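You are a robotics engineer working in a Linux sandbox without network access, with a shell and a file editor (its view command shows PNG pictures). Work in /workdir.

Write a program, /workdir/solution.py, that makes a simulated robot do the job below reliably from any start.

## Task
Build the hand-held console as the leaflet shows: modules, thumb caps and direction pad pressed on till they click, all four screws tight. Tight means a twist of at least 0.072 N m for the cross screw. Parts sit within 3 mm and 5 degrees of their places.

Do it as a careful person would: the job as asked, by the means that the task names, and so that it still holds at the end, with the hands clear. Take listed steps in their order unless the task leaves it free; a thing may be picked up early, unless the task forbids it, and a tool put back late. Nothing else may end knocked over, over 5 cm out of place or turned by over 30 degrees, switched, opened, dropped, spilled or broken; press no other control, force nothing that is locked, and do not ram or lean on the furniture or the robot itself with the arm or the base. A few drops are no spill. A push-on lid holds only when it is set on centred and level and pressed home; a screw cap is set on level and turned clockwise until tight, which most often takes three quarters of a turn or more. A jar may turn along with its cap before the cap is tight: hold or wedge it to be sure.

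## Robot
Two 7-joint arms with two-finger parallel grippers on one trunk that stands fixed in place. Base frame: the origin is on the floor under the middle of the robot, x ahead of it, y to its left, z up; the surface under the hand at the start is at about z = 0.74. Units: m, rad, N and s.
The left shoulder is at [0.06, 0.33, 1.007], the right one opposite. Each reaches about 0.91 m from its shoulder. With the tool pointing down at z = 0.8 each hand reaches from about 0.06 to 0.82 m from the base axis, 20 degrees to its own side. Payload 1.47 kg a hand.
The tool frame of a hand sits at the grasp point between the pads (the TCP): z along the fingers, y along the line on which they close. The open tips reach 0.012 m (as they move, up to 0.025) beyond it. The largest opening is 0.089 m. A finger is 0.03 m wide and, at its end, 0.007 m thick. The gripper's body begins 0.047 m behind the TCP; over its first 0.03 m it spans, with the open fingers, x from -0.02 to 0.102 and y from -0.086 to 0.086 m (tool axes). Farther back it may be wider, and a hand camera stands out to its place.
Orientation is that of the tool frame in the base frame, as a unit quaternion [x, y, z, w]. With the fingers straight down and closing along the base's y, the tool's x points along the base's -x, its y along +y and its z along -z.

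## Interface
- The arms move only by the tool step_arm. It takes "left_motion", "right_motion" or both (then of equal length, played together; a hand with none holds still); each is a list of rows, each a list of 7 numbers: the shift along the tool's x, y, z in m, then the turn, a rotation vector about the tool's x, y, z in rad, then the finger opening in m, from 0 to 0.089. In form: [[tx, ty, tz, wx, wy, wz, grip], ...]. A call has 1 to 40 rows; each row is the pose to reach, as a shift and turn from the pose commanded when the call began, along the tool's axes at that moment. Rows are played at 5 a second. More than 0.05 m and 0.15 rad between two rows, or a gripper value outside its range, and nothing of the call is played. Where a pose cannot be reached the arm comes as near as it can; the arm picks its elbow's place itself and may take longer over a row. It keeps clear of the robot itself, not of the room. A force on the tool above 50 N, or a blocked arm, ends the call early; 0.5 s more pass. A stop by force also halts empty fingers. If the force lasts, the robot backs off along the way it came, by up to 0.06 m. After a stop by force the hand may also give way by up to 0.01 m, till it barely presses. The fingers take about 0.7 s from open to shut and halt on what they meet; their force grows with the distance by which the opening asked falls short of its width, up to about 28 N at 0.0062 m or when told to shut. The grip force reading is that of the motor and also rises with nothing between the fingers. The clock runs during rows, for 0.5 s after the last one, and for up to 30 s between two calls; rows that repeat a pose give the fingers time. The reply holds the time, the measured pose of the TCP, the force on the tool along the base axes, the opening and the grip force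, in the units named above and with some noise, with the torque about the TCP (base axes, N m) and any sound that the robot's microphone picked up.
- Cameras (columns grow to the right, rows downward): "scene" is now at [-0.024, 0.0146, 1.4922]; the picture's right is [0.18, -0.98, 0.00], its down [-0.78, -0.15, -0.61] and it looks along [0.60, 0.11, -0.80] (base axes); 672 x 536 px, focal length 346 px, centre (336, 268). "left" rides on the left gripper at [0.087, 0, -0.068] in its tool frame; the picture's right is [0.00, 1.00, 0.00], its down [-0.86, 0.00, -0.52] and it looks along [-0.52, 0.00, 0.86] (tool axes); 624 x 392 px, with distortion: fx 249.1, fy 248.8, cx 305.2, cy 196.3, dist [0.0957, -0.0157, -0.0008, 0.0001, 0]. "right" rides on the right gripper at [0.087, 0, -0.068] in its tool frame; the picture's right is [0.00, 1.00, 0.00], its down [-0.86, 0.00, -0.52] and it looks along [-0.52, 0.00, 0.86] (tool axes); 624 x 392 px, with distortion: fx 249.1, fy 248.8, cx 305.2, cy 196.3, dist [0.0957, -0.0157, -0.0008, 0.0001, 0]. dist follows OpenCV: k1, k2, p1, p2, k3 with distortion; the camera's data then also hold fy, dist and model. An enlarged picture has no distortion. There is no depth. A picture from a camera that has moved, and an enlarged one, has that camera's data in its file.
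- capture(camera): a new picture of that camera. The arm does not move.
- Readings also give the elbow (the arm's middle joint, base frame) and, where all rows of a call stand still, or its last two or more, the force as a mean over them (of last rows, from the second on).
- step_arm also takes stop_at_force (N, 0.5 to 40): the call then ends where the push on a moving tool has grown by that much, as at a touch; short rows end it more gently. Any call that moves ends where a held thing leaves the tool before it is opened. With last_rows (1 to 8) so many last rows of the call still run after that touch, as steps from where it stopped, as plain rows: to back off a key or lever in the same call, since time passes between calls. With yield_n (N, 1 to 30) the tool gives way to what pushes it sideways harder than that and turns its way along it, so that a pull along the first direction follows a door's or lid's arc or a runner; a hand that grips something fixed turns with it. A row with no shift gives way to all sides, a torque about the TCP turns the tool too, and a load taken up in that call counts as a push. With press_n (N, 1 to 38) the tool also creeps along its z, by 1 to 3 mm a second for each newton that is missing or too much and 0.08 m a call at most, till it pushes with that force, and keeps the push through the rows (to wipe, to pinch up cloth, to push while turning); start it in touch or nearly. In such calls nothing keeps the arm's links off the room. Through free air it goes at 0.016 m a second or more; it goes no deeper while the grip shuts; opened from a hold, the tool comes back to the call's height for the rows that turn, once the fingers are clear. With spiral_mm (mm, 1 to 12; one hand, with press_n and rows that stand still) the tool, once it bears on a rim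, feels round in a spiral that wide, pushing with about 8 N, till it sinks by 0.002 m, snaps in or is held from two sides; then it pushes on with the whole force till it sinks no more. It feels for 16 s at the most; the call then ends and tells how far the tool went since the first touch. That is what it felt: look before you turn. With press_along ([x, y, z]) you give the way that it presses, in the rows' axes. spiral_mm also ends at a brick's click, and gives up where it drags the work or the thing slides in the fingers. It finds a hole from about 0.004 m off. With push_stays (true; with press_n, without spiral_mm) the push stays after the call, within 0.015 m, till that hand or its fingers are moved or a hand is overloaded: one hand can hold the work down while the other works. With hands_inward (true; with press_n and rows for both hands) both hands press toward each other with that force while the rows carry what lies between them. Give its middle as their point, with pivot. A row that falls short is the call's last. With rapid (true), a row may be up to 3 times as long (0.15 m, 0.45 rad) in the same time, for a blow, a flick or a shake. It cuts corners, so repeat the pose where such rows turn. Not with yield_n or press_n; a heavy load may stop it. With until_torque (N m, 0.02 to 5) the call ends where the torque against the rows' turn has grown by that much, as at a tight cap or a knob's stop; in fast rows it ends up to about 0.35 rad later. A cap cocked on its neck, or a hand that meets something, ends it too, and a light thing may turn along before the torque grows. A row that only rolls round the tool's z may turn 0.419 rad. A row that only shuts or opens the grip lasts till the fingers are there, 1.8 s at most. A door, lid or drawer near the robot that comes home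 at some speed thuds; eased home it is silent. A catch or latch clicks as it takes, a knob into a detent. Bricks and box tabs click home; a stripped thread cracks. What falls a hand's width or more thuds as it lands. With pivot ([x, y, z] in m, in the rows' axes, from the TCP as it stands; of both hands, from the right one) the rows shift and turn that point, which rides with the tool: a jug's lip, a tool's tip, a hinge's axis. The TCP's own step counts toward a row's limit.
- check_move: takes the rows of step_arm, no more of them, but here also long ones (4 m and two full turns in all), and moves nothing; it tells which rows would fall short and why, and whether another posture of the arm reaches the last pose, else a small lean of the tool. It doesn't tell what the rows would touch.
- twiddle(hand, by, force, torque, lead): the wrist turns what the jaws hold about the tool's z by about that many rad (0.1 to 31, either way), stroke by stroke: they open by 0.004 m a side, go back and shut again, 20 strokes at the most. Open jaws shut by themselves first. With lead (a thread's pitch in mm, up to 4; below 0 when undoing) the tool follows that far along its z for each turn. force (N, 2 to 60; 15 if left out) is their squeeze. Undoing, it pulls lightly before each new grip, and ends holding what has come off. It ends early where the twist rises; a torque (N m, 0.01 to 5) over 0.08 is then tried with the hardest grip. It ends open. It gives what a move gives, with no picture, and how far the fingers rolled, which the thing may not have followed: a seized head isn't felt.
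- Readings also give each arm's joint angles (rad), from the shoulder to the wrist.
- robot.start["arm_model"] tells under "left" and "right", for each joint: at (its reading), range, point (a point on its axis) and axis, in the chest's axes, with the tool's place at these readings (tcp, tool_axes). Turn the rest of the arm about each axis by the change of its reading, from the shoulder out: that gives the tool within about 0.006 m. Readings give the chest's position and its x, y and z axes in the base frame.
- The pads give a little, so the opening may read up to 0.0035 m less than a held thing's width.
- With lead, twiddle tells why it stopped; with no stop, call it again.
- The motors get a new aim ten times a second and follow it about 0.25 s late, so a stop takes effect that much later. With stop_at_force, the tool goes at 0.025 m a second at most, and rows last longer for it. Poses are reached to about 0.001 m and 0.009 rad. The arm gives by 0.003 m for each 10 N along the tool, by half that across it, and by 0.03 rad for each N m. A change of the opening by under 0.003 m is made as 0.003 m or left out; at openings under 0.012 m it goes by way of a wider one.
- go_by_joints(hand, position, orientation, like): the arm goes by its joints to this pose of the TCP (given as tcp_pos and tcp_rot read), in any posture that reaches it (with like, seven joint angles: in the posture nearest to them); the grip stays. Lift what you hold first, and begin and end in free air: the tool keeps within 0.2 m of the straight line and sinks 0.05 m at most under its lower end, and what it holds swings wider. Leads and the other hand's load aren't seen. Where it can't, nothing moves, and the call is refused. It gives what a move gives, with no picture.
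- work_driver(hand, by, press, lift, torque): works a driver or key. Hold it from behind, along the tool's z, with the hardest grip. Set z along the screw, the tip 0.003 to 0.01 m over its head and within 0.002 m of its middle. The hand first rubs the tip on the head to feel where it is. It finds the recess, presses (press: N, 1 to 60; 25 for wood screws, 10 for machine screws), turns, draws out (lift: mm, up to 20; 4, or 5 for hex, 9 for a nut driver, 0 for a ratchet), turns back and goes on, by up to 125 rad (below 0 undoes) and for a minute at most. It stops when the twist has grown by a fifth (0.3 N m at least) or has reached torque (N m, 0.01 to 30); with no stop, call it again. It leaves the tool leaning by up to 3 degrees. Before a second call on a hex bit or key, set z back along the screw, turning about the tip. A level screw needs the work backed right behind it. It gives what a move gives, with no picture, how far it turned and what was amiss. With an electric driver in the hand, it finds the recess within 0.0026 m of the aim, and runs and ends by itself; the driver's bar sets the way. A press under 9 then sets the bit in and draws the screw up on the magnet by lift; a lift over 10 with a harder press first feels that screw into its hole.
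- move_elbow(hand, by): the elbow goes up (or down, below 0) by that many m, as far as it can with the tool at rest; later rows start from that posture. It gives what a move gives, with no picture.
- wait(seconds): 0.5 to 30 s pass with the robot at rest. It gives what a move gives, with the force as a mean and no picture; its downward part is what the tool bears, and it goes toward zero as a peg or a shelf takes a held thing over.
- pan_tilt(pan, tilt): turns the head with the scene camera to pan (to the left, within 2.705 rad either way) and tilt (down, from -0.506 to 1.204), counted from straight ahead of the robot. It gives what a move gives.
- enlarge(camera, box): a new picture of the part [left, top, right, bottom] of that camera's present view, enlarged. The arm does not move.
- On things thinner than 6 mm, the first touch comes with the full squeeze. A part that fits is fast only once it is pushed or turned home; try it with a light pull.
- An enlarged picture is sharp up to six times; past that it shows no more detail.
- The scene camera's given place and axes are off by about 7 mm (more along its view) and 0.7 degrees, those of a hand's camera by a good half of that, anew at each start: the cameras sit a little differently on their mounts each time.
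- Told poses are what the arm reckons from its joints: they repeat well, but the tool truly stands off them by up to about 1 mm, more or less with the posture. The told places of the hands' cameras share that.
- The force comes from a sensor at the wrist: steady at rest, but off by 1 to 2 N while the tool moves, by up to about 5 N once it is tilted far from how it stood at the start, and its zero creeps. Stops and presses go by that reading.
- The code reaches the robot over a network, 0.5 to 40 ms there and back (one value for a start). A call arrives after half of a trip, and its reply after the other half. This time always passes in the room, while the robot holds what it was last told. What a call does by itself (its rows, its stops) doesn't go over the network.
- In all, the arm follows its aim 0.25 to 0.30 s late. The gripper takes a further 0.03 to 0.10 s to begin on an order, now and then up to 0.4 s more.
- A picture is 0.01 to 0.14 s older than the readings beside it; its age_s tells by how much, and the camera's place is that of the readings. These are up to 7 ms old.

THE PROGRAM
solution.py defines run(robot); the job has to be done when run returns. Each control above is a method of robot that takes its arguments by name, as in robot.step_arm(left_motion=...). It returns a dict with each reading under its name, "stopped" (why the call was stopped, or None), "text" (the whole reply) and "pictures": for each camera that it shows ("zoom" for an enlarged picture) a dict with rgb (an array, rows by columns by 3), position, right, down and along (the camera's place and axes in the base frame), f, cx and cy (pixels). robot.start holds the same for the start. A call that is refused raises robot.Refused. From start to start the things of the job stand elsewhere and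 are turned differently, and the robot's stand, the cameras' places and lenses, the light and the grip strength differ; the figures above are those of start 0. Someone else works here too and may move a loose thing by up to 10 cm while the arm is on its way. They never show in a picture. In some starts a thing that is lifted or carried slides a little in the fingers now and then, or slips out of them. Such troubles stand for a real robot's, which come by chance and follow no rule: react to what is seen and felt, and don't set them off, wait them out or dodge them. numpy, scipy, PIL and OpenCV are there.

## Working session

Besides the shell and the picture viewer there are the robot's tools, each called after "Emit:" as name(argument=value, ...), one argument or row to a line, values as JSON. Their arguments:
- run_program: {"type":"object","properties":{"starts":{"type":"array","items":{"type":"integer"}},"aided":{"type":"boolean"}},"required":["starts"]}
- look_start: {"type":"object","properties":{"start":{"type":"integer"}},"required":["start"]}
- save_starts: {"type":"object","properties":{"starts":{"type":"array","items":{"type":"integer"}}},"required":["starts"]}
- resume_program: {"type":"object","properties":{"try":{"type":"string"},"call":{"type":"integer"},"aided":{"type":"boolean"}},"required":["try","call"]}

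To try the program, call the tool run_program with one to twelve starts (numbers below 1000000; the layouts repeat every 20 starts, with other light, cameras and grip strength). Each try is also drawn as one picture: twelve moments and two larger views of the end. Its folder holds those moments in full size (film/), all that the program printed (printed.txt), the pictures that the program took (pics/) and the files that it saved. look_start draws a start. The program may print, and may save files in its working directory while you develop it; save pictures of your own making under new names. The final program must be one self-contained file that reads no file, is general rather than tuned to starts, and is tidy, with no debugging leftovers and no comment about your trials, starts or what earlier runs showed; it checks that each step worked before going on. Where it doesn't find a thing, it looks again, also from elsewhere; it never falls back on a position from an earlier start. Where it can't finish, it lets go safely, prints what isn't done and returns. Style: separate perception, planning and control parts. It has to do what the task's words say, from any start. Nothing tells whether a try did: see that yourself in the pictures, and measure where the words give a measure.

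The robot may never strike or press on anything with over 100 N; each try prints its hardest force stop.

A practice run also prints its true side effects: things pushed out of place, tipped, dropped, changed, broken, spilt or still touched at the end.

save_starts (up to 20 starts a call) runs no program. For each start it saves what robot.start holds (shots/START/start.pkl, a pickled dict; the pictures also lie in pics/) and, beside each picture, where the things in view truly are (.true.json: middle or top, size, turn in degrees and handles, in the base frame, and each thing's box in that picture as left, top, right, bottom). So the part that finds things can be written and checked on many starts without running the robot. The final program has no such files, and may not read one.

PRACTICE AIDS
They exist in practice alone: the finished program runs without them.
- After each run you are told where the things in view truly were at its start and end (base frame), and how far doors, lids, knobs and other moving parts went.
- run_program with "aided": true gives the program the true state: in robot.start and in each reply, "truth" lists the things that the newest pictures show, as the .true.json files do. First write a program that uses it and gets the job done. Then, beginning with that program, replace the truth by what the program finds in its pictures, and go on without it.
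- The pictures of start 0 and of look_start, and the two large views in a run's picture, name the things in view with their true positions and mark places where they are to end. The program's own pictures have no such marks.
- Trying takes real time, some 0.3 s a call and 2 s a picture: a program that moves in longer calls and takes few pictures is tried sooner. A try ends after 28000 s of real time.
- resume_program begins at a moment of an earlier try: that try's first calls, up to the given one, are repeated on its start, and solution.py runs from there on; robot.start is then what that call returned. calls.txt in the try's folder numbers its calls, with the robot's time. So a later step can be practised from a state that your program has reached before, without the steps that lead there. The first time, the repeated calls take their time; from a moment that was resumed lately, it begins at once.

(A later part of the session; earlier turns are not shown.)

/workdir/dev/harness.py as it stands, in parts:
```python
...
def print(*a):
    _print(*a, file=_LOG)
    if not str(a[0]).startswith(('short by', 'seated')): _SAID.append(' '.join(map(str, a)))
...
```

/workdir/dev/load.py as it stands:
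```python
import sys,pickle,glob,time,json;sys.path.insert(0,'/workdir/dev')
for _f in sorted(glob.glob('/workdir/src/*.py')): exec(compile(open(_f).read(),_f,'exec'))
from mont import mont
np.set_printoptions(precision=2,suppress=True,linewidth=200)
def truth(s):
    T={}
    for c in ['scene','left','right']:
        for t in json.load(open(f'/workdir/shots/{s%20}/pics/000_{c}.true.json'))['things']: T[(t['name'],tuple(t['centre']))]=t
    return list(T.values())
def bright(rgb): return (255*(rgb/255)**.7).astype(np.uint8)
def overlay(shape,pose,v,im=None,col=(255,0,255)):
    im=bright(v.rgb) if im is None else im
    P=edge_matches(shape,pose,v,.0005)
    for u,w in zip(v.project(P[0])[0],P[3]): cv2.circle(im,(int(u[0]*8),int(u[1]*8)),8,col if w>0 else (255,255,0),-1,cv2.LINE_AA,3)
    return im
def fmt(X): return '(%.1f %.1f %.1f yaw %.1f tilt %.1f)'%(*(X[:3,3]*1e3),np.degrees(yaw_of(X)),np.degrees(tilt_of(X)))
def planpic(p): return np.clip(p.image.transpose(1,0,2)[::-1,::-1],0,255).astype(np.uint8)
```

Emit:
resume_program(
  try="040_start0",
  call=475,
)

```text
start 0: the program ran to its end; ended at 1595 s after 1045 calls; force stops 0; side effects: none; picture: runs/041_start0/film.png
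truly, at the start (base frame, m): beige back shell middle [0.573, 0.107, 0.76], turned -92.0 degrees; silver flat battery middle [0.385, -0.046, 0.745], turned 127.0 degrees; green main board middle [0.687, 0.122, 0.77], turned -90.0 degrees; black screen middle [0.632, 0.345, 0.757], turned -59.0 degrees; teal front shell middle [0.445, 0.411, 0.754], turned -63.0 degrees; round speaker middle [0.665, -0.201, 0.744], turned 134.0 degrees; round speaker middle [0.461, -0.31, 0.744], turned 36.0 degrees; blue processor module middle [0.424, 0.12, 0.747], turned -41.0 degrees; red amplifier module middle [0.542, -0.322, 0.747], turned -96.0 degrees; black thumb cap middle [0.591, -0.218, 0.748], turned -160.0 degrees; black thumb cap middle [0.413, -0.238, 0.748], turned -40.0 degrees; orange direction pad middle [0.518, -0.083, 0.747], turned 12.0 degrees; cross screw middle [0.656, -0.18, 0.744], turned 110.0 degrees; cross screw middle [0.765, -0.036, 0.744], turned -73.0 degrees; cross screw middle [0.606, -0.064, 0.744], turned 72.0 degrees; screw block middle [0.654, -0.085, 0.747], turned -90.0 degrees
truly, at the end (base frame, m): beige back shell middle [0.585, 0.135, 0.76], turned -97.0 degrees; silver flat battery middle [0.593, 0.135, 0.748], turned -97.0 degrees; green main board middle [0.589, 0.135, 0.769], turned -97.0 degrees; black screen middle [0.589, 0.135, 0.774], turned -97.0 degrees; teal front shell middle [0.585, 0.135, 0.769], turned -97.0 degrees; round speaker middle [0.561, 0.197, 0.747], turned -176.0 degrees; blue processor module middle [0.592, 0.159, 0.763], turned -97.0 degrees; red amplifier module middle [0.585, 0.103, 0.763], turned -97.0 degrees; black thumb cap middle [0.591, -0.218, 0.748], turned -160.0 degrees; black thumb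 cap middle [0.413, -0.238, 0.748], turned -40.0 degrees; orange direction pad middle [0.518, -0.083, 0.747], turned 12.0 degrees; cross screw middle [0.438, 0.077, 0.744], turned -167.0 degrees; cross screw middle [0.616, 0.02, 0.785], turned -52.0 degrees; cross screw middle [0.525, 0.032, 0.785], turned -67.0 degrees; cross screw middle [0.553, 0.251, 0.785], turned 64.0 degrees; processor chip middle [0.524, 0.715, 0.749], turned -90.0 degrees
setback: row 1 steps farther than a row can; nothing moved
setback: the console is no longer where it was
setback: row 1 steps farther than a row can; nothing moved
setback: the screw does not go into its place
setback: the hand met something on its way down
setback: the screw does not go into its place
setback: the hand met something on its way down
setback: the screw does not go into its place
FAILED 12 fit the screw
```

```bash
cd /workdir; grep -n "TASK\|CHECK\|setback\|short by\|^seated" runs/041_start0/log.txt | cut -c1-70 | tr '\n' ';'; echo; grep -n -B6 -A1 "REFUSED" runs/041_start0/log.txt | cut -c1-250 | head -30
```

```text
1:TASK 9 fit the screw;45:setback: row 1 steps farther than a row can; nothing moved;106:short by 2.94;112:setback: the console is no longer where it was;173:short by 0.07;181:seated screw [ -0.38  -0.3    1.05 -17.67  27.82   0.1 ] 0.95;182:CHECKPOINT 9 call 649;183:TASK 10 fit the screw;228:short by -0.2;236:seated screw [-1.08  0.13  2.56 -4.88 52.01  0.02] 0.82;237:CHECKPOINT 10 call 695;238:TASK 11 fit the screw;273:setback: row 1 steps farther than a row can; nothing moved;373:short by 0.01;381:seated screw [-0.39  0.12  1.62  7.28 40.56 -0.04] 0.92;382:CHECKPOINT 11 call 836;383:TASK 12 fit the screw;470:short by 4.26;486:short by 5.37;503:short by 4.35;520:short by 4.91;535:short by 4.55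;550:short by 4.83;551:setback: the screw does not go into its place;614:short by 9.02;631:short by 6.86;648:short by 8.75;665:short by 7.99;673:setback: the hand met something on its way down;733:short by 7.7;750:short by 9.15;767:short by 6.69;784:short by 6.66;799:short by 6.38;816:short by 5.84;817:setback: the screw does not go into its place;877:short by 7.51;894:short by 8.32;911:short by 7.59;928:short by 8.52;936:setback: the hand met something on its way down;999:short by 4.12;1015:short by 6.36;1032:short by 5.19;1049:short by 4.98;1066:short by 4.38;1082:short by 4.43;1083:setback: the screw does not go into its place;
38-    held_fit screw [511] (547.2 239.8 829.1 yaw -134.9 tilt 70.8) q0.81 s34  moved [-0.79 -0.06  0.77 -1.35 -6.17 -4.02]
39-    track front shell [512, 513] (573.6 111.4 755.5 yaw -91.2 tilt 0.5) q0.99 s80  moved [ 0.06  1.19  1.26 -1.51 -9.02 12.61]
40-  #514 t583 r0.7 step l 2x[-4.18 -0.01 30.96 16.13 15.39 12.06  1.  ]  p [541.  234.6 834.9] F [-0.2 -0.3  0. ] M [100.  10. -80.] w9.2 g28  
41-  #515 t584 r0.7 step l 2x[-18.83   0.63   5.45   2.59   3.79  -2.8    1.  ] {'stop_at_force': 5} p [541.4 234.8 816.1] F [-0.2 -0.2 -0.1] M [ 90.  20. -80.] w9.2 g28  
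42-    held_fit screw [516] (526.4 218.9 796.2 yaw -136.4 tilt 80.4) q0.81 s28  moved [ -3.68  -0.1   -0.41  -2.63 142.03  -7.03]
43-    settle_fit front shell [512, 513, 517, 518] (573.5 111.4 755.9 yaw -91.2 tilt 0.6) q0.96 s131  moved [-0.02 -0.02  0.45  0.08 -1.16 -1.3 ]
44:  REFUSED step_arm row 1 steps farther than a row can; nothing moved
45-setback: row 1 steps farther than a row can; nothing moved
--
266-    track screw [723] (765.1 -34.4 739.7 yaw 92.9 tilt 0.0) q0.61 s26  moved [  -3.13   -1.69   -0.29    0.      0.   -243.62]
267-  #724 t818 r0.4 step l 1x[ 6.48 -0.   -6.32  0.    0.    0.   20.8 ]  p [722.7  10.9 832.6] F [ 1.3 -0.8 -0.5] M [ 80. 130. -20.] w20.9 g0  
268-  #725 t819 r0.5 step l 3x[  37.92   -1.78   38.12 -174.83    3.8   170.91   20.8 ]  p [760.9 -26.2 833.1] F [ 0.4 -0.7 -0.1] M [120.  70.  10.] w20.9 g0  
269-  #726 t822 r0.9 step l 5x[-32.11   1.06  32.13  -1.23  -3.85  -1.8   20.8 ] {'stop_at_force': 5} p [759.7 -28.4 788.1] F [ 0.8 -0.6 -0.3] M [ 70. 110. -40.] w20.9 g0  
270-    settle_fit screw [723, 727] (765.3 -34.4 739.9 yaw 105.9 tilt 0.0) q0.85 s75  moved [  0.01  -0.24   0.21   0.     0.   227.05]
271-    settle_fit screw [727] (765.2 -34.5 740.2 yaw 106.9 tilt 0.0) q1.11 s49  moved [-0.05  0.11  0.33  0.    0.   18.14]
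272:  REFUSED step_arm row 1 steps farther than a row can; nothing moved
273-setback: row 1 steps farther than a row can; nothing moved
```

View /workdir/runs/041_start0/film.png

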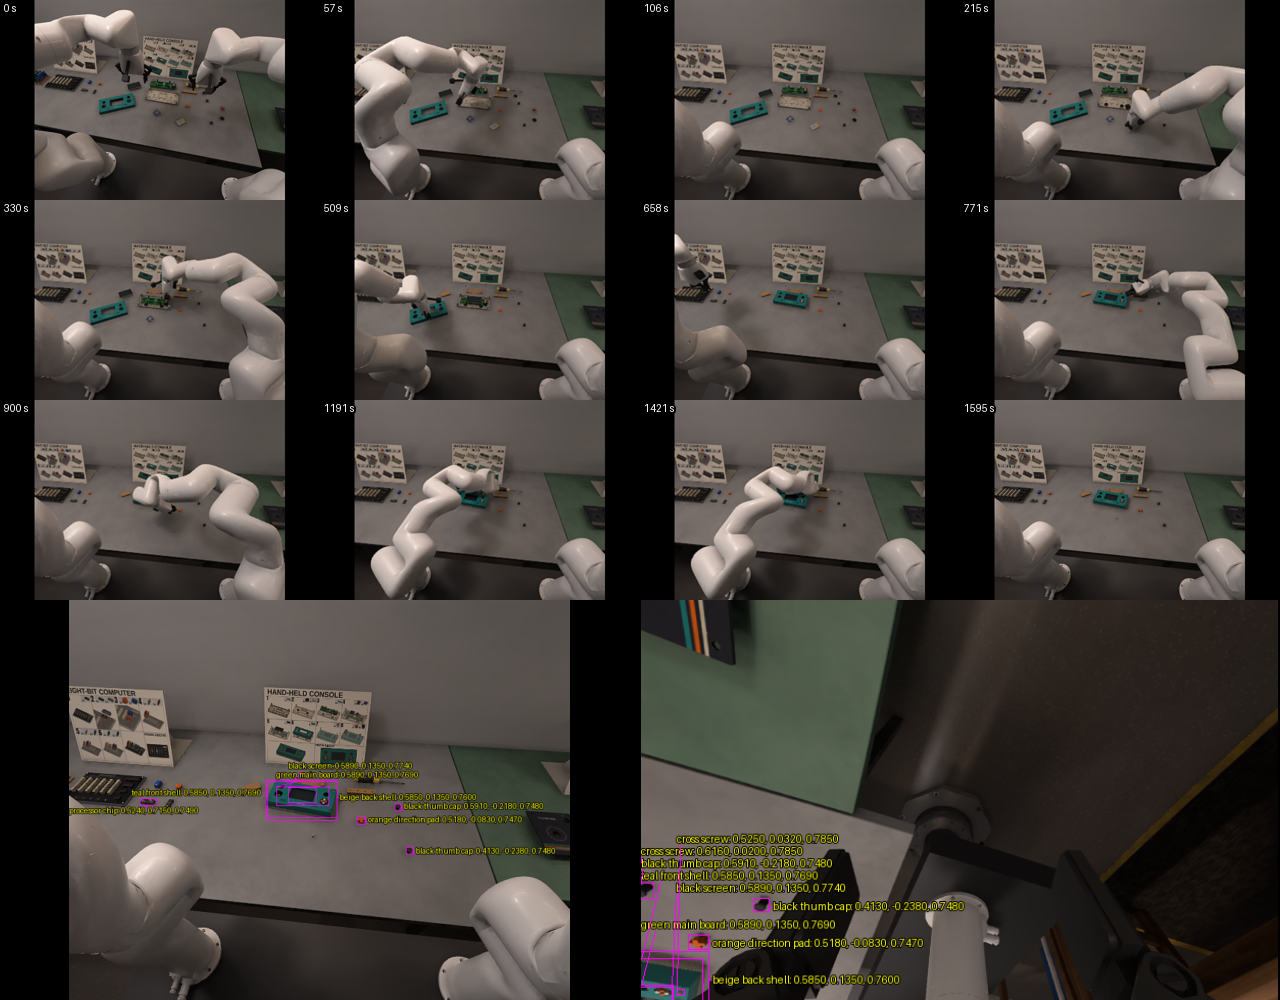

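```bash
cd /workdir; sed -n '445,503p' runs/041_start0/log.txt | cut -c1-215; sed -n '30,37p;100,112p' runs/041_start0/log.txt | cut -c1-215
```

```text
    settle_fit screw [889, 893] (457.8 91.2 739.3 yaw 56.3 tilt 0.0) q0.90 s68  moved [-0.79  0.08 -2.18  0.    0.   29.11]
    settle_fit screw [893] (457.8 91.1 739.1 yaw 57.8 tilt 0.0) q1.04 s35  moved [-0.03 -0.02 -0.12  0.    0.   26.37]
  #894 t1049 r0.4 step l 2x[ -0.54   0.34   1.62  -4.86  -0.16 -32.16  19.  ]  p [463.1 102.1 784.9] F [ 0.7 -0.7  0. ] M [100. 120.   0.] w18.7 g0  
  #895 t1050 r0.3 step l 2x[-0.19  0.68 -0.57  4.93  2.8   3.61 19.  ]  p [463.6 101.  786.6] F [ 0.8 -0.4 -0.2] M [ 70. 130.   0.] w18.7 g0  
  #896 t1051 r0.3 step l 2x[ 0.46 -0.35  1.12  6.7   3.74  3.61 19.  ]  p [463.2 101.8 784.9] F [ 1.  -0.8  0. ] M [130. 170.   0.] w18.7 g0  
  #897 t1054 r0.9 step l 14x[-0.04  0.45 19.52 -1.19 -2.74 -3.56 19.  ] {'stop_at_force': 3.5} p [463.7 101.8 765.8] F [ 0.8 -0.9  0. ] M [140. 130.   0.] w18.7 g0  
  #898 t1056 r0.6 step l 4x[0. 0. 0. 0. 0. 0. 1.]  p [463.7 101.8 765.7] F [ 0.7 -0.7 -0.1] M [120. 120.   0.] w8.8 g28  
  #899 t1057 r0.7 step l 3x[ 0.02 -0.01 -6.    0.    0.    0.    1.  ] {'stop_at_force': 8} p [463.9 101.6 772. ] F [ 0.8 -0.9 -0.5] M [150. 140. -10.] w8.8 g28  
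  #900 t1058 r0.9 step l 5x[  0.17  -0.07 -60.43   0.     0.     0.     1.  ]  p [464.4 102.2 831.9] F [ 0.7 -0.4 -0.6] M [ 80. 120. -10.] w8.8 g28  
> offer left screw (-115.1 45.6 46.0 yaw 180.0 tilt 71.3) [585s]
  #901 t1060 r1.0 go_b l [ 0.56  0.56 -0.01  1.67 -0.51  1.29  1.87]  p [549.9 149.9 840.8] F [ 1.6 -0.9 -0.1] M [100. 180. 150.] w8.8 g28  
  #902 t1061 r0.9 go_b l [ 0.61  1.03  0.    1.17 -1.02  1.75  2.32]  p [635.1 196.8 850.1] F [ 2.9 -0.5  0. ] M [ 10. 110. 470.] w8.8 g28  
    held_fit screw [903] (638.3 216.8 830.1 yaw 79.5 tilt 71.5) q0.84 s32  moved [-0.05  0.06 -0.32  4.76 -5.08 14.38]
    track front shell [904, 905] (584.1 136.2 753.5 yaw -96.8 tilt 0.4) q0.98 s46  moved [ 0.51  1.97 -0.49 -2.31 -5.8   7.27]
  #906 t1063 r0.6 step l 2x[ -4.79   1.32  32.02   0.31  -9.97 -18.26   1.  ]  p [640.  225.2 835.4] F [ 2.8 -1.5  0.1] M [ 20. 100. 480.] w8.8 g28  
  #907 t1064 r0.8 step l 3x[-20.33  -0.42   7.05   5.03   1.23  -2.12   1.  ] {'stop_at_force': 5} p [639.9 225.7 813.7] F [ 3.1 -1.  -0.2] M [ 50. 110. 500.] w8.8 g28  
    held_fit screw [908] (643.1 245.9 792.5 yaw 81.5 tilt 70.4) q0.81 s31  moved [-0.79  0.15  0.82  2.77 -6.58  8.04]
    settle_fit front shell [904, 905, 909, 910] (584.1 136.1 753.6 yaw -96.8 tilt 0.4) q0.93 s69  moved [ 0.11  0.06  0.12  0.05 -0.29  0.58]
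  #911 t1065 r0.5 step l 2x[-2.23 -0.25 -0.15 -7.    8.95 -7.88  1.  ]  p [640.1 224.5 811.6] F [ 2.9 -0.6 -0.1] M [ 20. 100. 470.] w8.8 g28  
  #912 t1066 r0.5 step l 2x[ 0.15 -0.55  0.28 -1.7  -0.95  5.89  1.  ]  p [639.  224.9 811.6] F [ 2.9 -0.6  0.2] M [-20. 110. 480.] w8.8 g28  
  #913 t1067 r0.5 step l 2x[ 0.03  0.58  0.03  3.83  0.74 -4.03  1.  ]  p [639.2 224.9 811.9] F [ 3.  -0.3 -0.4] M [ 50. 100. 480.] w8.8 g28  
> lower left screw (640.5 224.2 805.4 yaw 87.6 tilt 108.2) [594s]
  #914 t1068 r0.5 step l 2x[0. 0. 0. 0. 0. 0. 1.]  p [639.9 224.8 811.6] F [ 3.3 -0.6  0.1] M [  0. 120. 530.] w8.8 g27  
  #915 t1070 r2.3 step l 19x[-7.09 -0.16  2.33  0.    0.    0.    1.  ] {'stop_at_force': 1.5} p [640.  224.8 809.9] F [ 3.3 -0.3  0.5] M [-50. 130. 510.] w8.8 g28 stopped in row 8 (left hand): the force on the tool
  #916 t1071 r1.9 step l 2x[0. 0. 0. 0. 0. 0. 1.]  p [640.  224.8 809.9] F [ 3.4 -0.3  0.4] M [-50. 120. 530.] w8.8 g28  
short by 4.26
> offer left screw (-115.1 45.6 46.0 yaw 180.0 tilt 71.3) [599s]
  #917 t1072 r0.9 step l 2x[25.12  0.55 -8.35  0.    0.    0.    1.  ]  p [638.9 225.4 836.2] F [ 2.5 -0.7  0.1] M [ 10.  90. 420.] w8.8 g28  
  #918 t1073 r0.6 step l 2x[  3.16   0.68 -31.49  -4.17  -1.57  -2.88   1.  ]  p [636.7 196.5 849.1] F [3.4 0.1 0. ] M [-10. 130. 540.] w8.8 g28  
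    held_fit screw [919] (640.7 217.1 828.4 yaw 81.3 tilt 71.1) q0.78 s30  moved [ 0.02  0.21  0.05  3.88  0.08 12.07]
    track front shell [920, 921] (583.9 136.3 753.3 yaw -97.0 tilt 0.3) q0.87 s59  moved [-0.23 -0.3  -0.3   0.59 -5.44 -4.38]
  #922 t1075 r0.7 step l 2x[-3.46 -1.47 30.91 -2.93 -2.46 -9.86  1.  ]  p [638.4 224.7 835.9] F [ 3.4 -0.8  0.3] M [-20. 140. 550.] w8.8 g28  
  #923 t1076 r0.8 step l 3x[-20.34  -0.27   6.9    1.9    4.27   0.96   1.  ] {'stop_at_force': 5} p [639.2 224.7 815. ] F [ 3.3 -0.4  0.5] M [-70. 130. 530.] w8.8 g28  
    held_fit screw [924] (643.1 245.1 794.3 yaw 81.7 tilt 70.9) q0.86 s33  moved [ 0.15  0.13 -0.02  2.15 -6.28  5.94]
    settle_fit front shell [920, 921, 925, 926] (584.0 136.2 753.4 yaw -97.0 tilt 0.4) q0.86 s82  moved [ 0.11  0.12  0.12  0.5  -0.61  0.85]
  #927 t1077 r0.6 step l 2x[-3.36 -0.25  1.2  -1.6   0.68 -8.48  1.  ]  p [639.3 224.3 811.3] F [ 3.4 -0.5 -0.4] M [ 50. 120. 540.] w8.8 g28  
  #928 t1078 r1.0 step l 2x[ 0.29 -0.25  0.43 -8.8  -1.28  3.7   1.  ]  p [639.  224.8 811.3] F [ 3.1 -0.4  0. ] M [  0. 110. 500.] w8.8 g28  
> lower left screw (640.1 224.1 805.2 yaw 91.4 tilt 107.8) [609s]
  #929 t1079 r0.5 step l 2x[0. 0. 0. 0. 0. 0. 1.]  p [639.  224.8 811.3] F [ 3.2 -0.4  0.2] M [-20. 120. 510.] w8.8 g28  
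  #930 t1080 r1.1 step l 19x[-7.01 -0.35  2.26  0.    0.    0.    1.  ] {'stop_at_force': 1.5} p [639.2 224.7 810.8] F [ 3.3 -0.2  0.7] M [-60. 150. 530.] w8.8 g28 stopped in row 4 (left hand): the force on the tool
  #931 t1081 r1.3 step l 2x[0. 0. 0. 0. 0. 0. 1.]  p [639.2 224.7 810.8] F [ 3.4 -0.1  0.9] M [-90. 150. 550.] w8.8 g28  
short by 5.37
> offer left screw (-114.4 45.6 46.0 yaw 180.0 tilt 71.3) [612s]
  #932 t1082 r0.8 step l 2x[24.11  1.2  -7.85  0.    0.    0.    1.  ]  p [639.2 224.7 836.3] F [ 3.2 -0.6 -0.2] M [ 40. 100. 510.] w8.8 g28  
  #933 t1083 r0.6 step l 2x[  2.8    0.09 -31.53   1.94   0.07   1.07   1.  ]  p [634.5 196.  847.6] F [ 3.9 -0.3 -0.3] M [ 50. 130. 610.] w8.8 g28  
    held_fit screw [934] (638.8 217.4 826.0 yaw 82.4 tilt 71.4) q0.84 s32  moved [-1.03  0.08  0.75  0.93  7.38  4.07]
    track front shell [935, 936] (583.7 136.5 753.1 yaw -97.1 tilt 0.3) q0.87 s55  moved [-0.29 -0.33 -0.28  0.96 -5.68 -1.23]
  #937 t1085 r1.0 step l 1x[-1.46  0.22 29.66  0.   -7.45 -3.89  1.  ]  p [639.6 223.1 838.2] F [ 3.  -0.9 -0.1] M [ 50. 100. 500.] w8.8 g28  
  #938 t1088 r1.2 step l 3x[-21.64  -2.2    7.54   0.27   4.56  -1.13   1.  ] {'stop_at_force': 5} p [638.4 224.3 815.6] F [ 2.9 -0.9  0.1] M [ 20. 100. 480.] w8.8 g28  
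    held_fit screw [939] (642.7 244.8 793.5 yaw 82.7 tilt 70.5) q0.77 s29  moved [ 0.08  0.01 -0.07  0.36 -2.56  0.69]
    settle_fit front shell [935, 936, 940, 941] (583.9 136.4 753.0 yaw -96.9 tilt 0.4) q0.98 s88  moved [ 0.12  0.24 -0.14  1.22 -1.32  2.78]
  #942 t1089 r0.6 step l 2x[-3.23  0.05  0.93  2.2   6.29 -3.97  1.  ]  p [638.  224.1 811.3] F [ 2.8 -0.3  0. ] M [ 10.  90. 460.] w8.8 g28  
  #943 t1090 r0.5 step l 2x[ 0.91  0.64 -0.19  1.89 -1.78 -6.47  1.  ]  p [638.9 223.8 813. ] F [ 3.3 -1.2  0. ] M [ 40. 110. 530.] w8.8 g28  
  #944 t1091 r0.5 step l 2x[-0.6  -0.38  0.5  -3.17 -3.41  5.44  1.  ]  p [639.  224.3 811.9] F [ 3.4 -1.   0. ] M [ 40. 120. 540.] w8.8 g28  
> lower left screw (639.6 223.4 805.9 yaw 92.4 tilt 108.2) [621s]
  #945 t1092 r0.4 step l 2x[0. 0. 0. 0. 0. 0. 1.]  p [638.9 224.1 812. ] F [ 2.9 -0.9 -0.2] M [ 60.  90. 480.] w8.8 g28  
  #946 t1094 r1.4 step l 19x[-6.88 -0.41  2.24  0.    0.    0.    1.  ] {'stop_at_force': 1.5} p [639.  224.1 810.6] F [ 3.  -0.6  0.2] M [ 10. 100. 480.] w8.8 g28 stopped in row 6 (left hand): the force on the tool
  #947 t1094 r1.4 step l 2x[0. 0. 0. 0. 0. 0. 1.]  p [639.  224.1 810.6] F [ 2.7 -1.   0.3] M [ 10. 100. 450.] w8.8 g28  
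short by 4.35
  #504 t574 r0.6 step l 4x[0. 0. 0. 0. 0. 0. 1.]  p [602.1 -78.8 765.5] F [ 0.  -0.7  0. ] M [120.   0.  10.] w9.2 g28  
  #505 t576 r0.6 step l 4x[-0.    0.02 -6.    0.    0.    0.    1.  ] {'stop_at_force': 8} p [602.4 -78.9 772.4] F [ 0.3 -0.4 -0.2] M [70. 60.  0.] w9.2 g28  
  #506 t577 r0.7 step l 4x[ -0.03   0.18 -59.04   0.     0.     0.     1.  ]  p [601.8 -78.2 830.2] F [-0.2 -0.1 -0.5] M [ 30. -10.   0.] w9.2 g28  
> offer left screw (-107.5 -48.8 46.0 yaw -45.0 tilt 71.3) [220s]
  #507 t578 r0.7 go_b l [ 0.48  0.91  0.01  1.05  0.18  1.44 -1.46]  p [591.4   4.5 835. ] F [0.1 0.4 0. ] M [-10.  20. -10.] w9.2 g28  
  #508 t579 r0.9 go_b l [ 0.27  0.96  0.01  0.99  0.37  1.71 -1.77]  p [581.2  87.4 840.1] F [ 0.3 -0.1  0.3] M [ 70.  10. -60.] w9.2 g28  
  #509 t580 r0.6 go_b l [ 0.04  1.06  0.03  0.92  0.52  1.95 -2.11]  p [571.9 169.9 845.3] F [-0.5 -0.4 -0.2] M [ 80.   0. -70.] w9.2 g28  
  #510 t582 r0.7 go_b l [-0.16  1.21 -0.01  0.8   0.7   2.19 -2.48]  p [561.7 254.4 849.2] F [-0.5  0.1 -0.1] M [ 80. -10.   0.] w9.2 g28  
  #573 t645 r0.9 step l 2x[-0.55 -0.5   0.36  4.59  6.47  3.42  1.  ]  p [541.4 234.8 810. ] F [-0.1  0.2 -0.1] M [ 80.  20. -40.] w8.8 g28  
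  #574 t646 r0.9 step l 2x[ 0.32  0.24 -0.49 -4.24  0.17  1.06  1.  ]  p [541.5 235.  810.3] F [ 0.4  0.4 -0.2] M [ 60.  50. -70.] w8.8 g28  
> lower left screw (542.2 234.4 804.4 yaw -133.9 tilt 107.6) [271s]
  #575 t647 r1.0 step l 2x[0. 0. 0. 0. 0. 0. 1.]  p [541.5 235.  810.4] F [ 0.1 -0.1 -0.3] M [ 60.  50. -70.] w8.8 g28  
  #576 t650 r2.8 step l 19x[-7.1  -0.09  2.24  0.    0.    0.    1.  ] {'stop_at_force': 1.5} p [541.1 236.2 807.2] F [ 0.5  0.7 -1.7] M [  90.  -10. -100.] w8.8 g28 stopped in row 9 (left hand): the force on the to
  #577 t650 r1.2 step l 2x[0. 0. 0. 0. 0. 0. 1.]  p [541.  235.9 807.4] F [-0.1  1.  -2.1] M [120. -10. -60.] w8.8 g28  
short by 2.94
> offer left screw (-107.5 -48.8 46.0 yaw -45.0 tilt 71.3) [276s]
  #578 t651 r1.5 step l 2x[24.86  0.31 -7.9   0.    0.    0.    1.  ]  p [540.9 236.1 833.7] F [ 0.  -0.1 -2.7] M [110. -10. -20.] w9.2 g28  
  #579 t652 r1.5 step l 2x[  4.73  -0.98 -31.26   0.24  -4.18   0.64   1.  ]  p [563.  254.4 847.8] F [ 0.  -0.6 -3.5] M [ 140.   80. -150.] w9.2 g28  
    held_fit screw [580] (548.3 239.7 829.9 yaw -136.6 tilt 71.4) q0.62 s24  moved [  0.23   0.38  -0.06  -1.21 -12.6   -4.46]
    track front shell [581, 582] (566.8 116.9 755.3 yaw -89.9 tilt 0.1) q0.10 s8  moved [-5.73 -6.71 -0.16  1.27  0.38 24.77]
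setback: the console is no longer where it was
```

```bash
cd /workdir; sed -n '590,634p' runs/041_start0/log.txt | cut -c1-200 | grep -v "^>" | tail -32; python3 dev/fv.py 041 908 909 924 925 
```

```text
  #1036 t1179 r0.9 go_b l [ 0.56  0.58  0.01  1.65 -0.5   1.3   1.18]  p [552.8 140.5 841. ] F [ 1.9 -0.5  0.1] M [ 40. 220. 170.] w8.8 g28  
  #1037 t1181 r1.3 go_b l [ 0.6   1.03  0.01  1.16 -1.02  1.74  2.33]  p [637.1 195.2 849.9] F [ 3.4 -1.1  0.3] M [  0. 130. 540.] w8.8 g28  
    held_fit screw [1038] (640.3 214.8 830.6 yaw 83.1 tilt 70.0) q0.84 s29  moved [  1.28  -0.    -0.63   0.94 -20.18   2.49]
    track front shell [1039, 1040] (584.2 136.2 753.5 yaw -96.9 tilt 0.3) q0.85 s55  moved [-1.23 -0.56 -0.57 -1.26 -5.17  1.09]
  #1041 t1183 r0.8 step l 2x[-5.2  -0.75 33.44  4.21 17.    2.48  1.  ]  p [640.1 225.2 834.3] F [ 2.8 -0.4  0.7] M [-70. 100. 450.] w8.8 g28  
  #1042 t1184 r0.9 step l 3x[-20.75  -0.09   6.44  -1.2   -2.11   1.16   1.  ] {'stop_at_force': 5} p [640.1 225.2 812.2] F [ 3.3 -0.5  0. ] M [ 20. 110. 540.] w8.8 g28  
    held_fit screw [1043] (643.4 245.0 793.4 yaw 82.3 tilt 70.0) q0.86 s31  moved [  0.27   0.03   0.21   0.49 -17.12   1.03]
    settle_fit front shell [1039, 1040, 1044, 1045] (584.3 136.2 753.2 yaw -96.7 tilt 0.3) q0.80 s74  moved [-0.03  0.11 -0.31  0.45 -0.87  1.76]
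  #1046 t1185 r1.2 step l 2x[-3.16 -0.17  1.01  2.38 16.29 -4.49  1.  ]  p [640.3 225.3 810.9] F [ 2.8 -0.1  4. ] M [-330.  190.  450.] w8.8 g28  
  #1047 t1186 r1.7 step l 2x[-1.97 -0.37  0.47 -1.63  6.88  2.63  1.  ]  p [640.4 225.2 810.6] F [2.3 0.6 7. ] M [-610.  240.  430.] w8.8 g28  
  #1048 t1187 r1.7 step l 2x[-1.65 -0.47  0.47 -0.84  7.77  1.56  1.  ]  p [640.8 225.  810.5] F [2.7 1.2 9.8] M [-830.  270.  390.] w8.8 g28  
  #1049 t1188 r1.6 step l 2x[0. 0. 0. 0. 0. 0. 1.]  p [640.7 225.  810.5] F [2.6 1.2 9.6] M [-840.  270.  390.] w8.8 g28  
  #1050 t1189 r2.0 step l 23x[-8.71 -0.08  2.7   0.    0.    0.    1.  ] {'stop_at_force': 1.5} p [640.3 224.3 811.4] F [3.8 0.6 4.3] M [-370.  170.  580.] w8.8 g28 stopped in row 3 (left hand): the f
  #1051 t1190 r1.9 step l 2x[0. 0. 0. 0. 0. 0. 1.]  p [639.9 224.  811.9] F [4.3 1.5 4.8] M [-410.  160.  570.] w8.8 g28  
short by 9.02
  #1052 t1191 r1.3 step l 2x[21.05  0.17 -6.26  0.    0.    0.    1.  ]  p [638.8 223.4 831. ] F [ 3.1 -0.7  0.1] M [  0.  90. 510.] w8.8 g28  
  #1053 t1192 r0.7 step l 2x[  6.63   0.88 -29.75  -2.45 -14.92  -2.59   1.  ]  p [636.1 195.7 845.4] F [ 3.2 -0.1 -0.2] M [ 10. 100. 500.] w8.8 g28  
    held_fit screw [1054] (639.7 216.5 825.7 yaw 80.8 tilt 70.9) q0.86 s31  moved [-0.89  0.16  0.86  2.76 -1.57  9.31]
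    track front shell [1055, 1056] (584.0 136.0 753.0 yaw -97.1 tilt 0.3) q0.97 s59  moved [ 0.17 -0.25 -0.13  1.72 -4.65 -5.76]
  #1057 t1194 r0.8 step l 2x[ -1.79  -0.04  30.2   -5.45   2.75 -13.57   1.  ]  p [639.4 224.5 835.8] F [ 3.2 -0.8  0.1] M [ 10. 100. 520.] w8.8 g28  
  #1058 t1195 r1.1 step l 3x[-21.95  -0.31   5.99  -0.06   2.54   2.84   1.  ] {'stop_at_force': 5} p [640.1 224.1 812.8] F [3.6 0.2 1.3] M [-180.  120.  540.] w8.8 g28  
    held_fit screw [1059] (644.0 245.2 792.0 yaw 81.9 tilt 71.1) q0.84 s30  moved [-0.89  0.13  0.78  2.88 -1.05  9.74]
    settle_fit front shell [1055, 1056, 1060, 1061] (584.0 136.0 753.1 yaw -97.1 tilt 0.3) q0.93 s82  moved [ 0.07  0.03  0.06  0.68 -0.66  0.01]
  #1062 t1196 r2.2 step l 2x[-1.46 -0.58 -0.16 -5.19 -1.52 -8.48  1.  ]  p [639.6 222.9 812.1] F [ 4.7 -0.2  2.2] M [-190.  140.  670.] w8.8 g28  
  #1063 t1197 r1.8 step l 2x[-0.43 -0.22  0.85 -3.17  5.11 -1.27  1.  ]  p [639.5 223.8 812.3] F [ 3.5 -0.2  3.1] M [-330.  170.  530.] w8.8 g28  
  #1064 t1198 r1.6 step l 2x[-0.88 -0.01  0.06  3.38  4.51 -5.31  1.  ]  p [639.8 223.6 811.8] F [1.9 0.2 4.9] M [-440.  260.  360.] w8.8 g27  
  #1065 t1199 r1.6 step l 2x[0. 0. 0. 0. 0. 0. 1.]  p [639.8 223.6 811.8] F [1.9 0.1 4.8] M [-420.  250.  370.] w8.8 g28  
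  #1066 t1200 r1.7 step l 20x[-7.52 -0.25  2.29  0.    0.    0.    1.  ] {'stop_at_force': 1.5} p [639.9 223.6 812. ] F [ 2.9 -0.2  2.7] M [-240.  180.  500.] w8.8 g28 stopped in row 3 (left hand): th
  #1067 t1201 r1.5 step l 2x[0. 0. 0. 0. 0. 0. 1.]  p [639.4 223.4 812.3] F [ 2.5 -0.2  3.9] M [-350.  170.  430.] w8.8 g28  
short by 6.86
  #1068 t1202 r0.9 step l 2x[23.05  0.78 -6.92  0.    0.    0.    1.  ]  p [639.  223.3 835.4] F [ 3.3 -0.1  0. ] M [-10.  90. 530.] w8.8 g28  
  #1069 t1203 r0.7 step l 2x[  3.99   0.63 -31.45   1.61  -7.37   3.31   1.  ]  p [635.7 195.  847.8] F [ 3.5 -0.7 -0.5] M [ 90.  90. 570.] w8.8 g28  
```

View /workdir/pics/m.png

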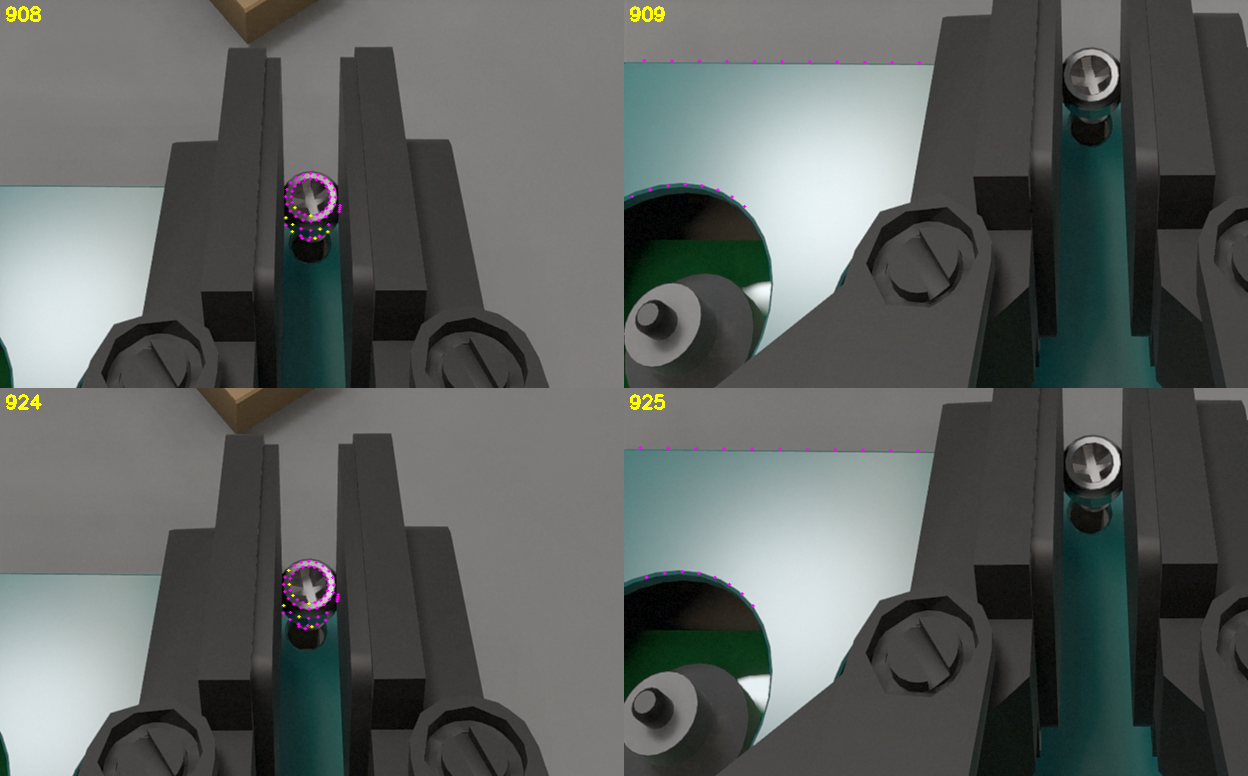

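```bash
cd /workdir; ls runs/041_start0/film; python3 - <<'E'
from PIL import Image
import glob
f=sorted(glob.glob('runs/041_start0/film/*.png'))
a=Image.open(f[7]);print(a.size,f[7])
W,H=a.size
ims=[Image.open(f[7]).crop((int(W*.45),int(H*.3),int(W*.85),int(H*.6))).resize((640,384),Image.LANCZOS),Image.open('start0/pics/000_scene.png').crop((190,90,350,250)).resize((384,384),Image.LANCZOS),Image.open('start0/pics/000_scene.png').crop((390,110,550,270)).resize((384,384),Image.LANCZOS)]
m=Image.new('RGB',(1408,384));x=0
for i in ims: m.paste(i.point(lambda v:255*(v/255)**.6),(x,0));x+=i.size[0]
m.save('pics/m.png')
E
```

```text
00_0s.png
01_57s.png
02_106s.png
03_215s.png
04_330s.png
05_509s.png
06_658s.png
07_771s.png
08_900s.png
09_1191s.png
10_1421s.png
11_1595s.png
(640, 400) runs/041_start0/film/07_771s.png
```

View /workdir/pics/m.png

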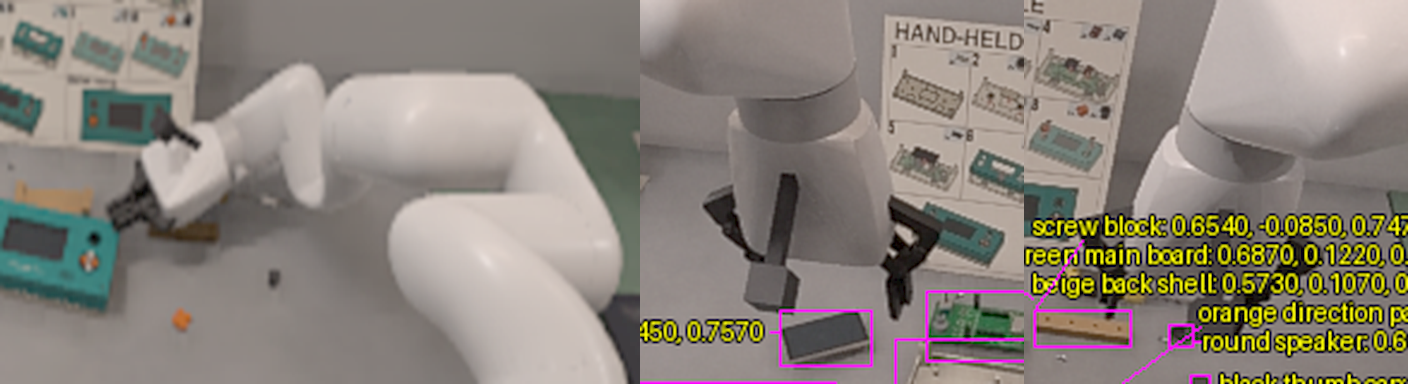

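```bash
cd /workdir; for f in runs/041_start0 runs/040_start3 runs/035_start0; do grep -B4 -A2 "^short by -\?[012]\." $f/log.txt | grep -A7 "lower.*screw" | cut -c1-175 | grep -v "^--"; done | sed 's/  */ /g' | head -60
```

```text
> lower left screw (542.2 234.4 804.4 yaw -133.9 tilt 107.6) [271s]
 #575 t647 r1.0 step l 2x[0. 0. 0. 0. 0. 0. 1.] p [541.5 235. 810.4] F [ 0.1 -0.1 -0.3] M [ 60. 50. -70.] w8.8 g28 
 #576 t650 r2.8 step l 19x[-7.1 -0.09 2.24 0. 0. 0. 1. ] {'stop_at_force': 1.5} p [541.1 236.2 807.2] F [ 0.5 0.7 -1.7] M [ 90. -10. -100.] w8.8 g28 stopped i
 #577 t650 r1.2 step l 2x[0. 0. 0. 0. 0. 0. 1.] p [541. 235.9 807.4] F [-0.1 1. -2.1] M [120. -10. -60.] w8.8 g28 
short by 2.94
> offer left screw (-107.5 -48.8 46.0 yaw -45.0 tilt 71.3) [276s]
 #578 t651 r1.5 step l 2x[24.86 0.31 -7.9 0. 0. 0. 1. ] p [540.9 236.1 833.7] F [ 0. -0.1 -2.7] M [110. -10. -20.] w9.2 g28 
> lower left screw (562.6 264.1 807.3 yaw -126.4 tilt 108.7) [324s]
 #638 t713 r0.6 step l 2x[0. 0. 0. 0. 0. 0. 1.] p [561.9 265.2 813.3] F [ 0. -0.1 -0.4] M [ 50. 60. -70.] w8.8 g28 
 #639 t717 r3.5 step l 19x[-7.08 -0.04 2.39 0. 0. 0. 1. ] {'stop_at_force': 1.5} p [561.6 265.2 807.4] F [ 0.3 0.2 -1.6] M [ 70. 40. -100.] w8.8 g28 stopped i
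 #640 t718 r1.3 step l 2x[0. 0. 0. 0. 0. 0. 1.] p [561.6 265.2 807.4] F [ 0.4 0. -2.4] M [ 50. 80. -140.] w8.8 g28 
short by 0.07
 #641 t719 r0.6 step l 2x[ 0. 0. 0. 0. 0. 0. 16.] p [561.8 265.1 807.8] F [ 0.5 0. -0.7] M [ 20. 110. -120.] w16.1 g0 
 #642 t720 r0.4 step l 5x[ -0. 0. -12. 0. 0. 0. 16.] p [568.8 274. 811.8] F [ 0. 0.2 -0.4] M [ 40. 50. -50.] w16.1 g0 
> lower right screw (620.3 6.1 805.6 yaw 114.6 tilt 108.2) [359s]
 #684 t767 r0.4 step r 2x[0. 0. 0. 0. 0. 0. 1.] p [620.4 7.4 813.2] F [-0.2 -0.1 -0.2] M [ 40. 0. -100.] w8.8 g28 
 #685 t771 r3.2 step r 20x[-7.51 -0.1 2.46 0. 0. 0. 1. ] {'stop_at_force': 1.5} p [620.3 7.1 806.6] F [-0.1 -0.4 -0.3] M [-40. -30. -80.] w8.8 g28 stopped in r
 #686 t772 r1.6 step r 2x[0. 0. 0. 0. 0. 0. 1.] p [620.3 7.1 806.6] F [-0.3 -0.5 -0.8] M [ -30. -30. -100.] w8.8 g28 
short by -0.2
 #687 t773 r0.6 step r 2x[ 0. 0. 0. 0. 0. 0. 16.] p [620.3 7.1 806.6] F [-0.2 -0.1 0. ] M [ 10. -20. -100.] w16.1 g0 
 #688 t775 r0.4 step r 5x[ 0. 0. -12. 0. 0. 0. 16.] p [625.3 -3.7 810.2] F [-0.1 0. -0.2] M [ 20. 0. -90.] w16.1 g0 
> lower right screw (533.1 18.7 806.5 yaw 127.7 tilt 106.8) [510s]
 #825 t948 r0.5 step r 2x[0. 0. 0. 0. 0. 0. 1.] p [533.4 19.4 813.9] F [ 0. -0.3 0.3] M [ -30. -20. -120.] w8.8 g28 
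 #826 t952 r3.8 step r 20x[-7.28 -0.02 2.23 0. 0. 0. 1. ] {'stop_at_force': 1.5} p [533.7 19.5 807.8] F [ 0. -0.7 0.3] M [ -30. -20. -150.] w8.8 g28 stopped i
 #827 t952 r1.1 step r 2x[0. 0. 0. 0. 0. 0. 1.] p [533.7 19.5 807.8] F [ 0.1 -0.7 0.3] M [ -20. -10. -160.] w8.8 g28 
short by 0.01
 #828 t954 r0.6 step r 2x[ 0. 0. 0. 0. 0. 0. 16.] p [533.7 19.5 807.8] F [-0.1 -0.4 0.4] M [ -40. -30. -150.] w16.1 g0 
 #829 t955 r0.5 step r 5x[ 0. 0. -12. 0. 0. 0. 16.] p [540.4 10. 811.8] F [-0.1 -0.4 -0.1] M [ 10. 20. -130.] w16.1 g0 
> lower right screw (412.6 82.1 806.0 yaw -49.0 tilt 108.1) [430s]
 #639 t687 r0.4 step r 2x[0. 0. 0. 0. 0. 0. 1.] p [414. 82.7 813.5] F [ 0.8 0.5 -0.7] M [-110. 0. -130.] w9.2 g28 
 #640 t690 r2.4 step r 19x[-7.18 -0.06 2.32 0. 0. 0. 1. ] {'stop_at_force': 1.5} p [413.3 82.5 809.8] F [ 1.2 1. -0.3] M [-110. 20. -210.] w9.2 g28 stopped i
 #641 t691 r1.2 step r 2x[0. 0. 0. 0. 0. 0. 1.] p [413.3 82.5 809.9] F [ 1. 0.8 -0.3] M [-110. 20. -180.] w9.2 g28 
short by 2.44
 #642 t692 r1.2 step r 2x[ 0. 0. 0. 0. 0. 0. 16.] p [413.3 82.6 809.8] F [ 1. 0.8 -0.6] M [-130. 10. -180.] w16.0 g0 
 #643 t693 r0.5 step r 4x[ 0. 0. -12. 0. 0. 0. 16.] p [405.8 92. 813.4] F [ 1. 0.6 -0.9] M [-140. -20. -160.] w16.0 g0 
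> lower right screw (531.7 -11.7 808.3 yaw 129.9 tilt 108.2) [86s]
 #937 t1019 r0.4 step r 2x[0. 0. 0. 0. 0. 0. 1.] p [532.1 -11.1 815.7] F [-0.3 -0.6 0.2] M [ -10. 0. -180.] w8.8 g28 
 #938 t1024 r2.8 step r 20x[-7.26 0.15 2.39 0. 0. 0. 1. ] {'stop_at_force': 1.5} p [532.3 -11.2 808.4] F [-0.2 -0.5 0. ] M [ 0. 20. -160.] w8.8 g27 
 #939 t1024 r0.9 step r 2x[0. 0. 0. 0. 0. 0. 1.] p [532.2 -11.2 808.4] F [-0.4 -0.4 0.3] M [ -30. -20. -170.] w8.8 g28 
short by -1.15
 #940 t1026 r0.6 step r 2x[ 0. 0. 0. 0. 0. 0. 16.] p [532.2 -11.2 808.4] F [ 0.2 -0.5 0.3] M [ -20. 10. -120.] w16.1 g0 
 #941 t1027 r0.4 step r 5x[ 0. -0. -12. 0. 0. 0. 16.] p [540. -19.4 811.6] F [-0.2 -0.8 0.2] M [ 0. 10. -190.] w16.1 g0 
```

```bash
cd /workdir; for f in runs/040_start0 runs/040_start3; do grep "^short by\|^seated\|^TASK" $f/log.txt | head -32 | sed 's/  */ /g; s/TASK [0-9]* fit the/\n/' | tr '\n' ' ' | sed 's/  /\n/g'; echo; done; grep -c . runs/040_start3/log.txt; awk '/^TASK/{printf "%s ", $2} /^  #/{t=$2} /^CHECK/{printf "%s; ", t}' runs/040_start0/log.txt; grep "^> install" runs/040_start0/log.txt | head -10 | tr '\n' ' '
```

```text
TASK 0 lay out the back shell
 speaker short by -0.36 seated speaker [0.54 0.23 0.02 4.79 7.83 0. ] 0.84
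 speaker short by 0.55 seated speaker [-0.05 -0.04 -0.48 0.59 11.93 0.02] 0.95
 battery short by -0.08 seated battery [-0.03 0.88 -0.49 4.93 -1.34 0.55] 0.99
 main board short by -0.03 seated main board [ 0.25 -0.1 -0.2 2.73 1.74 0.57] 0.81
 amplifier module short by 6.02 seated amplifier module [-0.15 -0.1 -0.25 -4.16 -8.7 10.09] 0.88
 processor module short by 5.24 seated processor module [-0.7 -0.01 -0.15 2.65 12.82 -0.93] 0.89
 screen short by -0.22 seated screen [ 0.36 -0.24 -0.24 -0.31 8.82 1.79] 0.87
 front shell short by 2.45 seated front shell [-0.17 0.54 0.27 1.7 -4.57 1.89] 0.94
 screw short by 4.46 short by 6.04 short by 8.58 short by 9.5 short by 5.8 short by 9.86 
TASK 0 lay out the back shell
 speaker short by -0.16 seated speaker [ 0.2 -0.57 -0.1 1.63 -2.91 -0. ] 0.97
 speaker short by -0.03 seated speaker [ 0.1 0.34 -0.04 4.32 -3.52 0. ] 0.93
 battery short by 2.59 short by 0.31 seated battery [0.23 0.24 0.56 5.28 2.31 6.88] 0.79
 main board short by -0.21 seated main board [ 0.2 0.07 -0.21 -0.11 1.27 -0.04] 0.87
 amplifier module short by 5.82 seated amplifier module [-0.43 0.04 -0.03 -2.36 6.16 -3.04] 0.96
 processor module short by 5.36 seated processor module [-0.31 -0.01 -0.23 3.9 10.02 -1.55] 0.93
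 screen short by 0.11 seated screen [ 0.1 -0.38 -0.15 -1.15 12.02 0.74] 0.82
 front shell short by 3.54 seated front shell [-0.62 0.14 0.48 -1.18 -1.97 -0.3 ] 0.95
 screw short by 2.44 seated screw [ 0.15 0.1 0.22 -15.12 16.08 -0.01] 0.88
 screw 
990
0 t106; 1 t150; 2 t196; 3 t239; 4 t296; 5 t371; 6 t450; 7 t494; 8 t543; 9 > install speaker [81s] > install speaker [104s] > install battery [129s] > install main board [154s] > install amplifier module [193s] > install processor module [239s] > install screen [286s] > install front shell [312s] > install screw [345s] > install screw [452s] 
```

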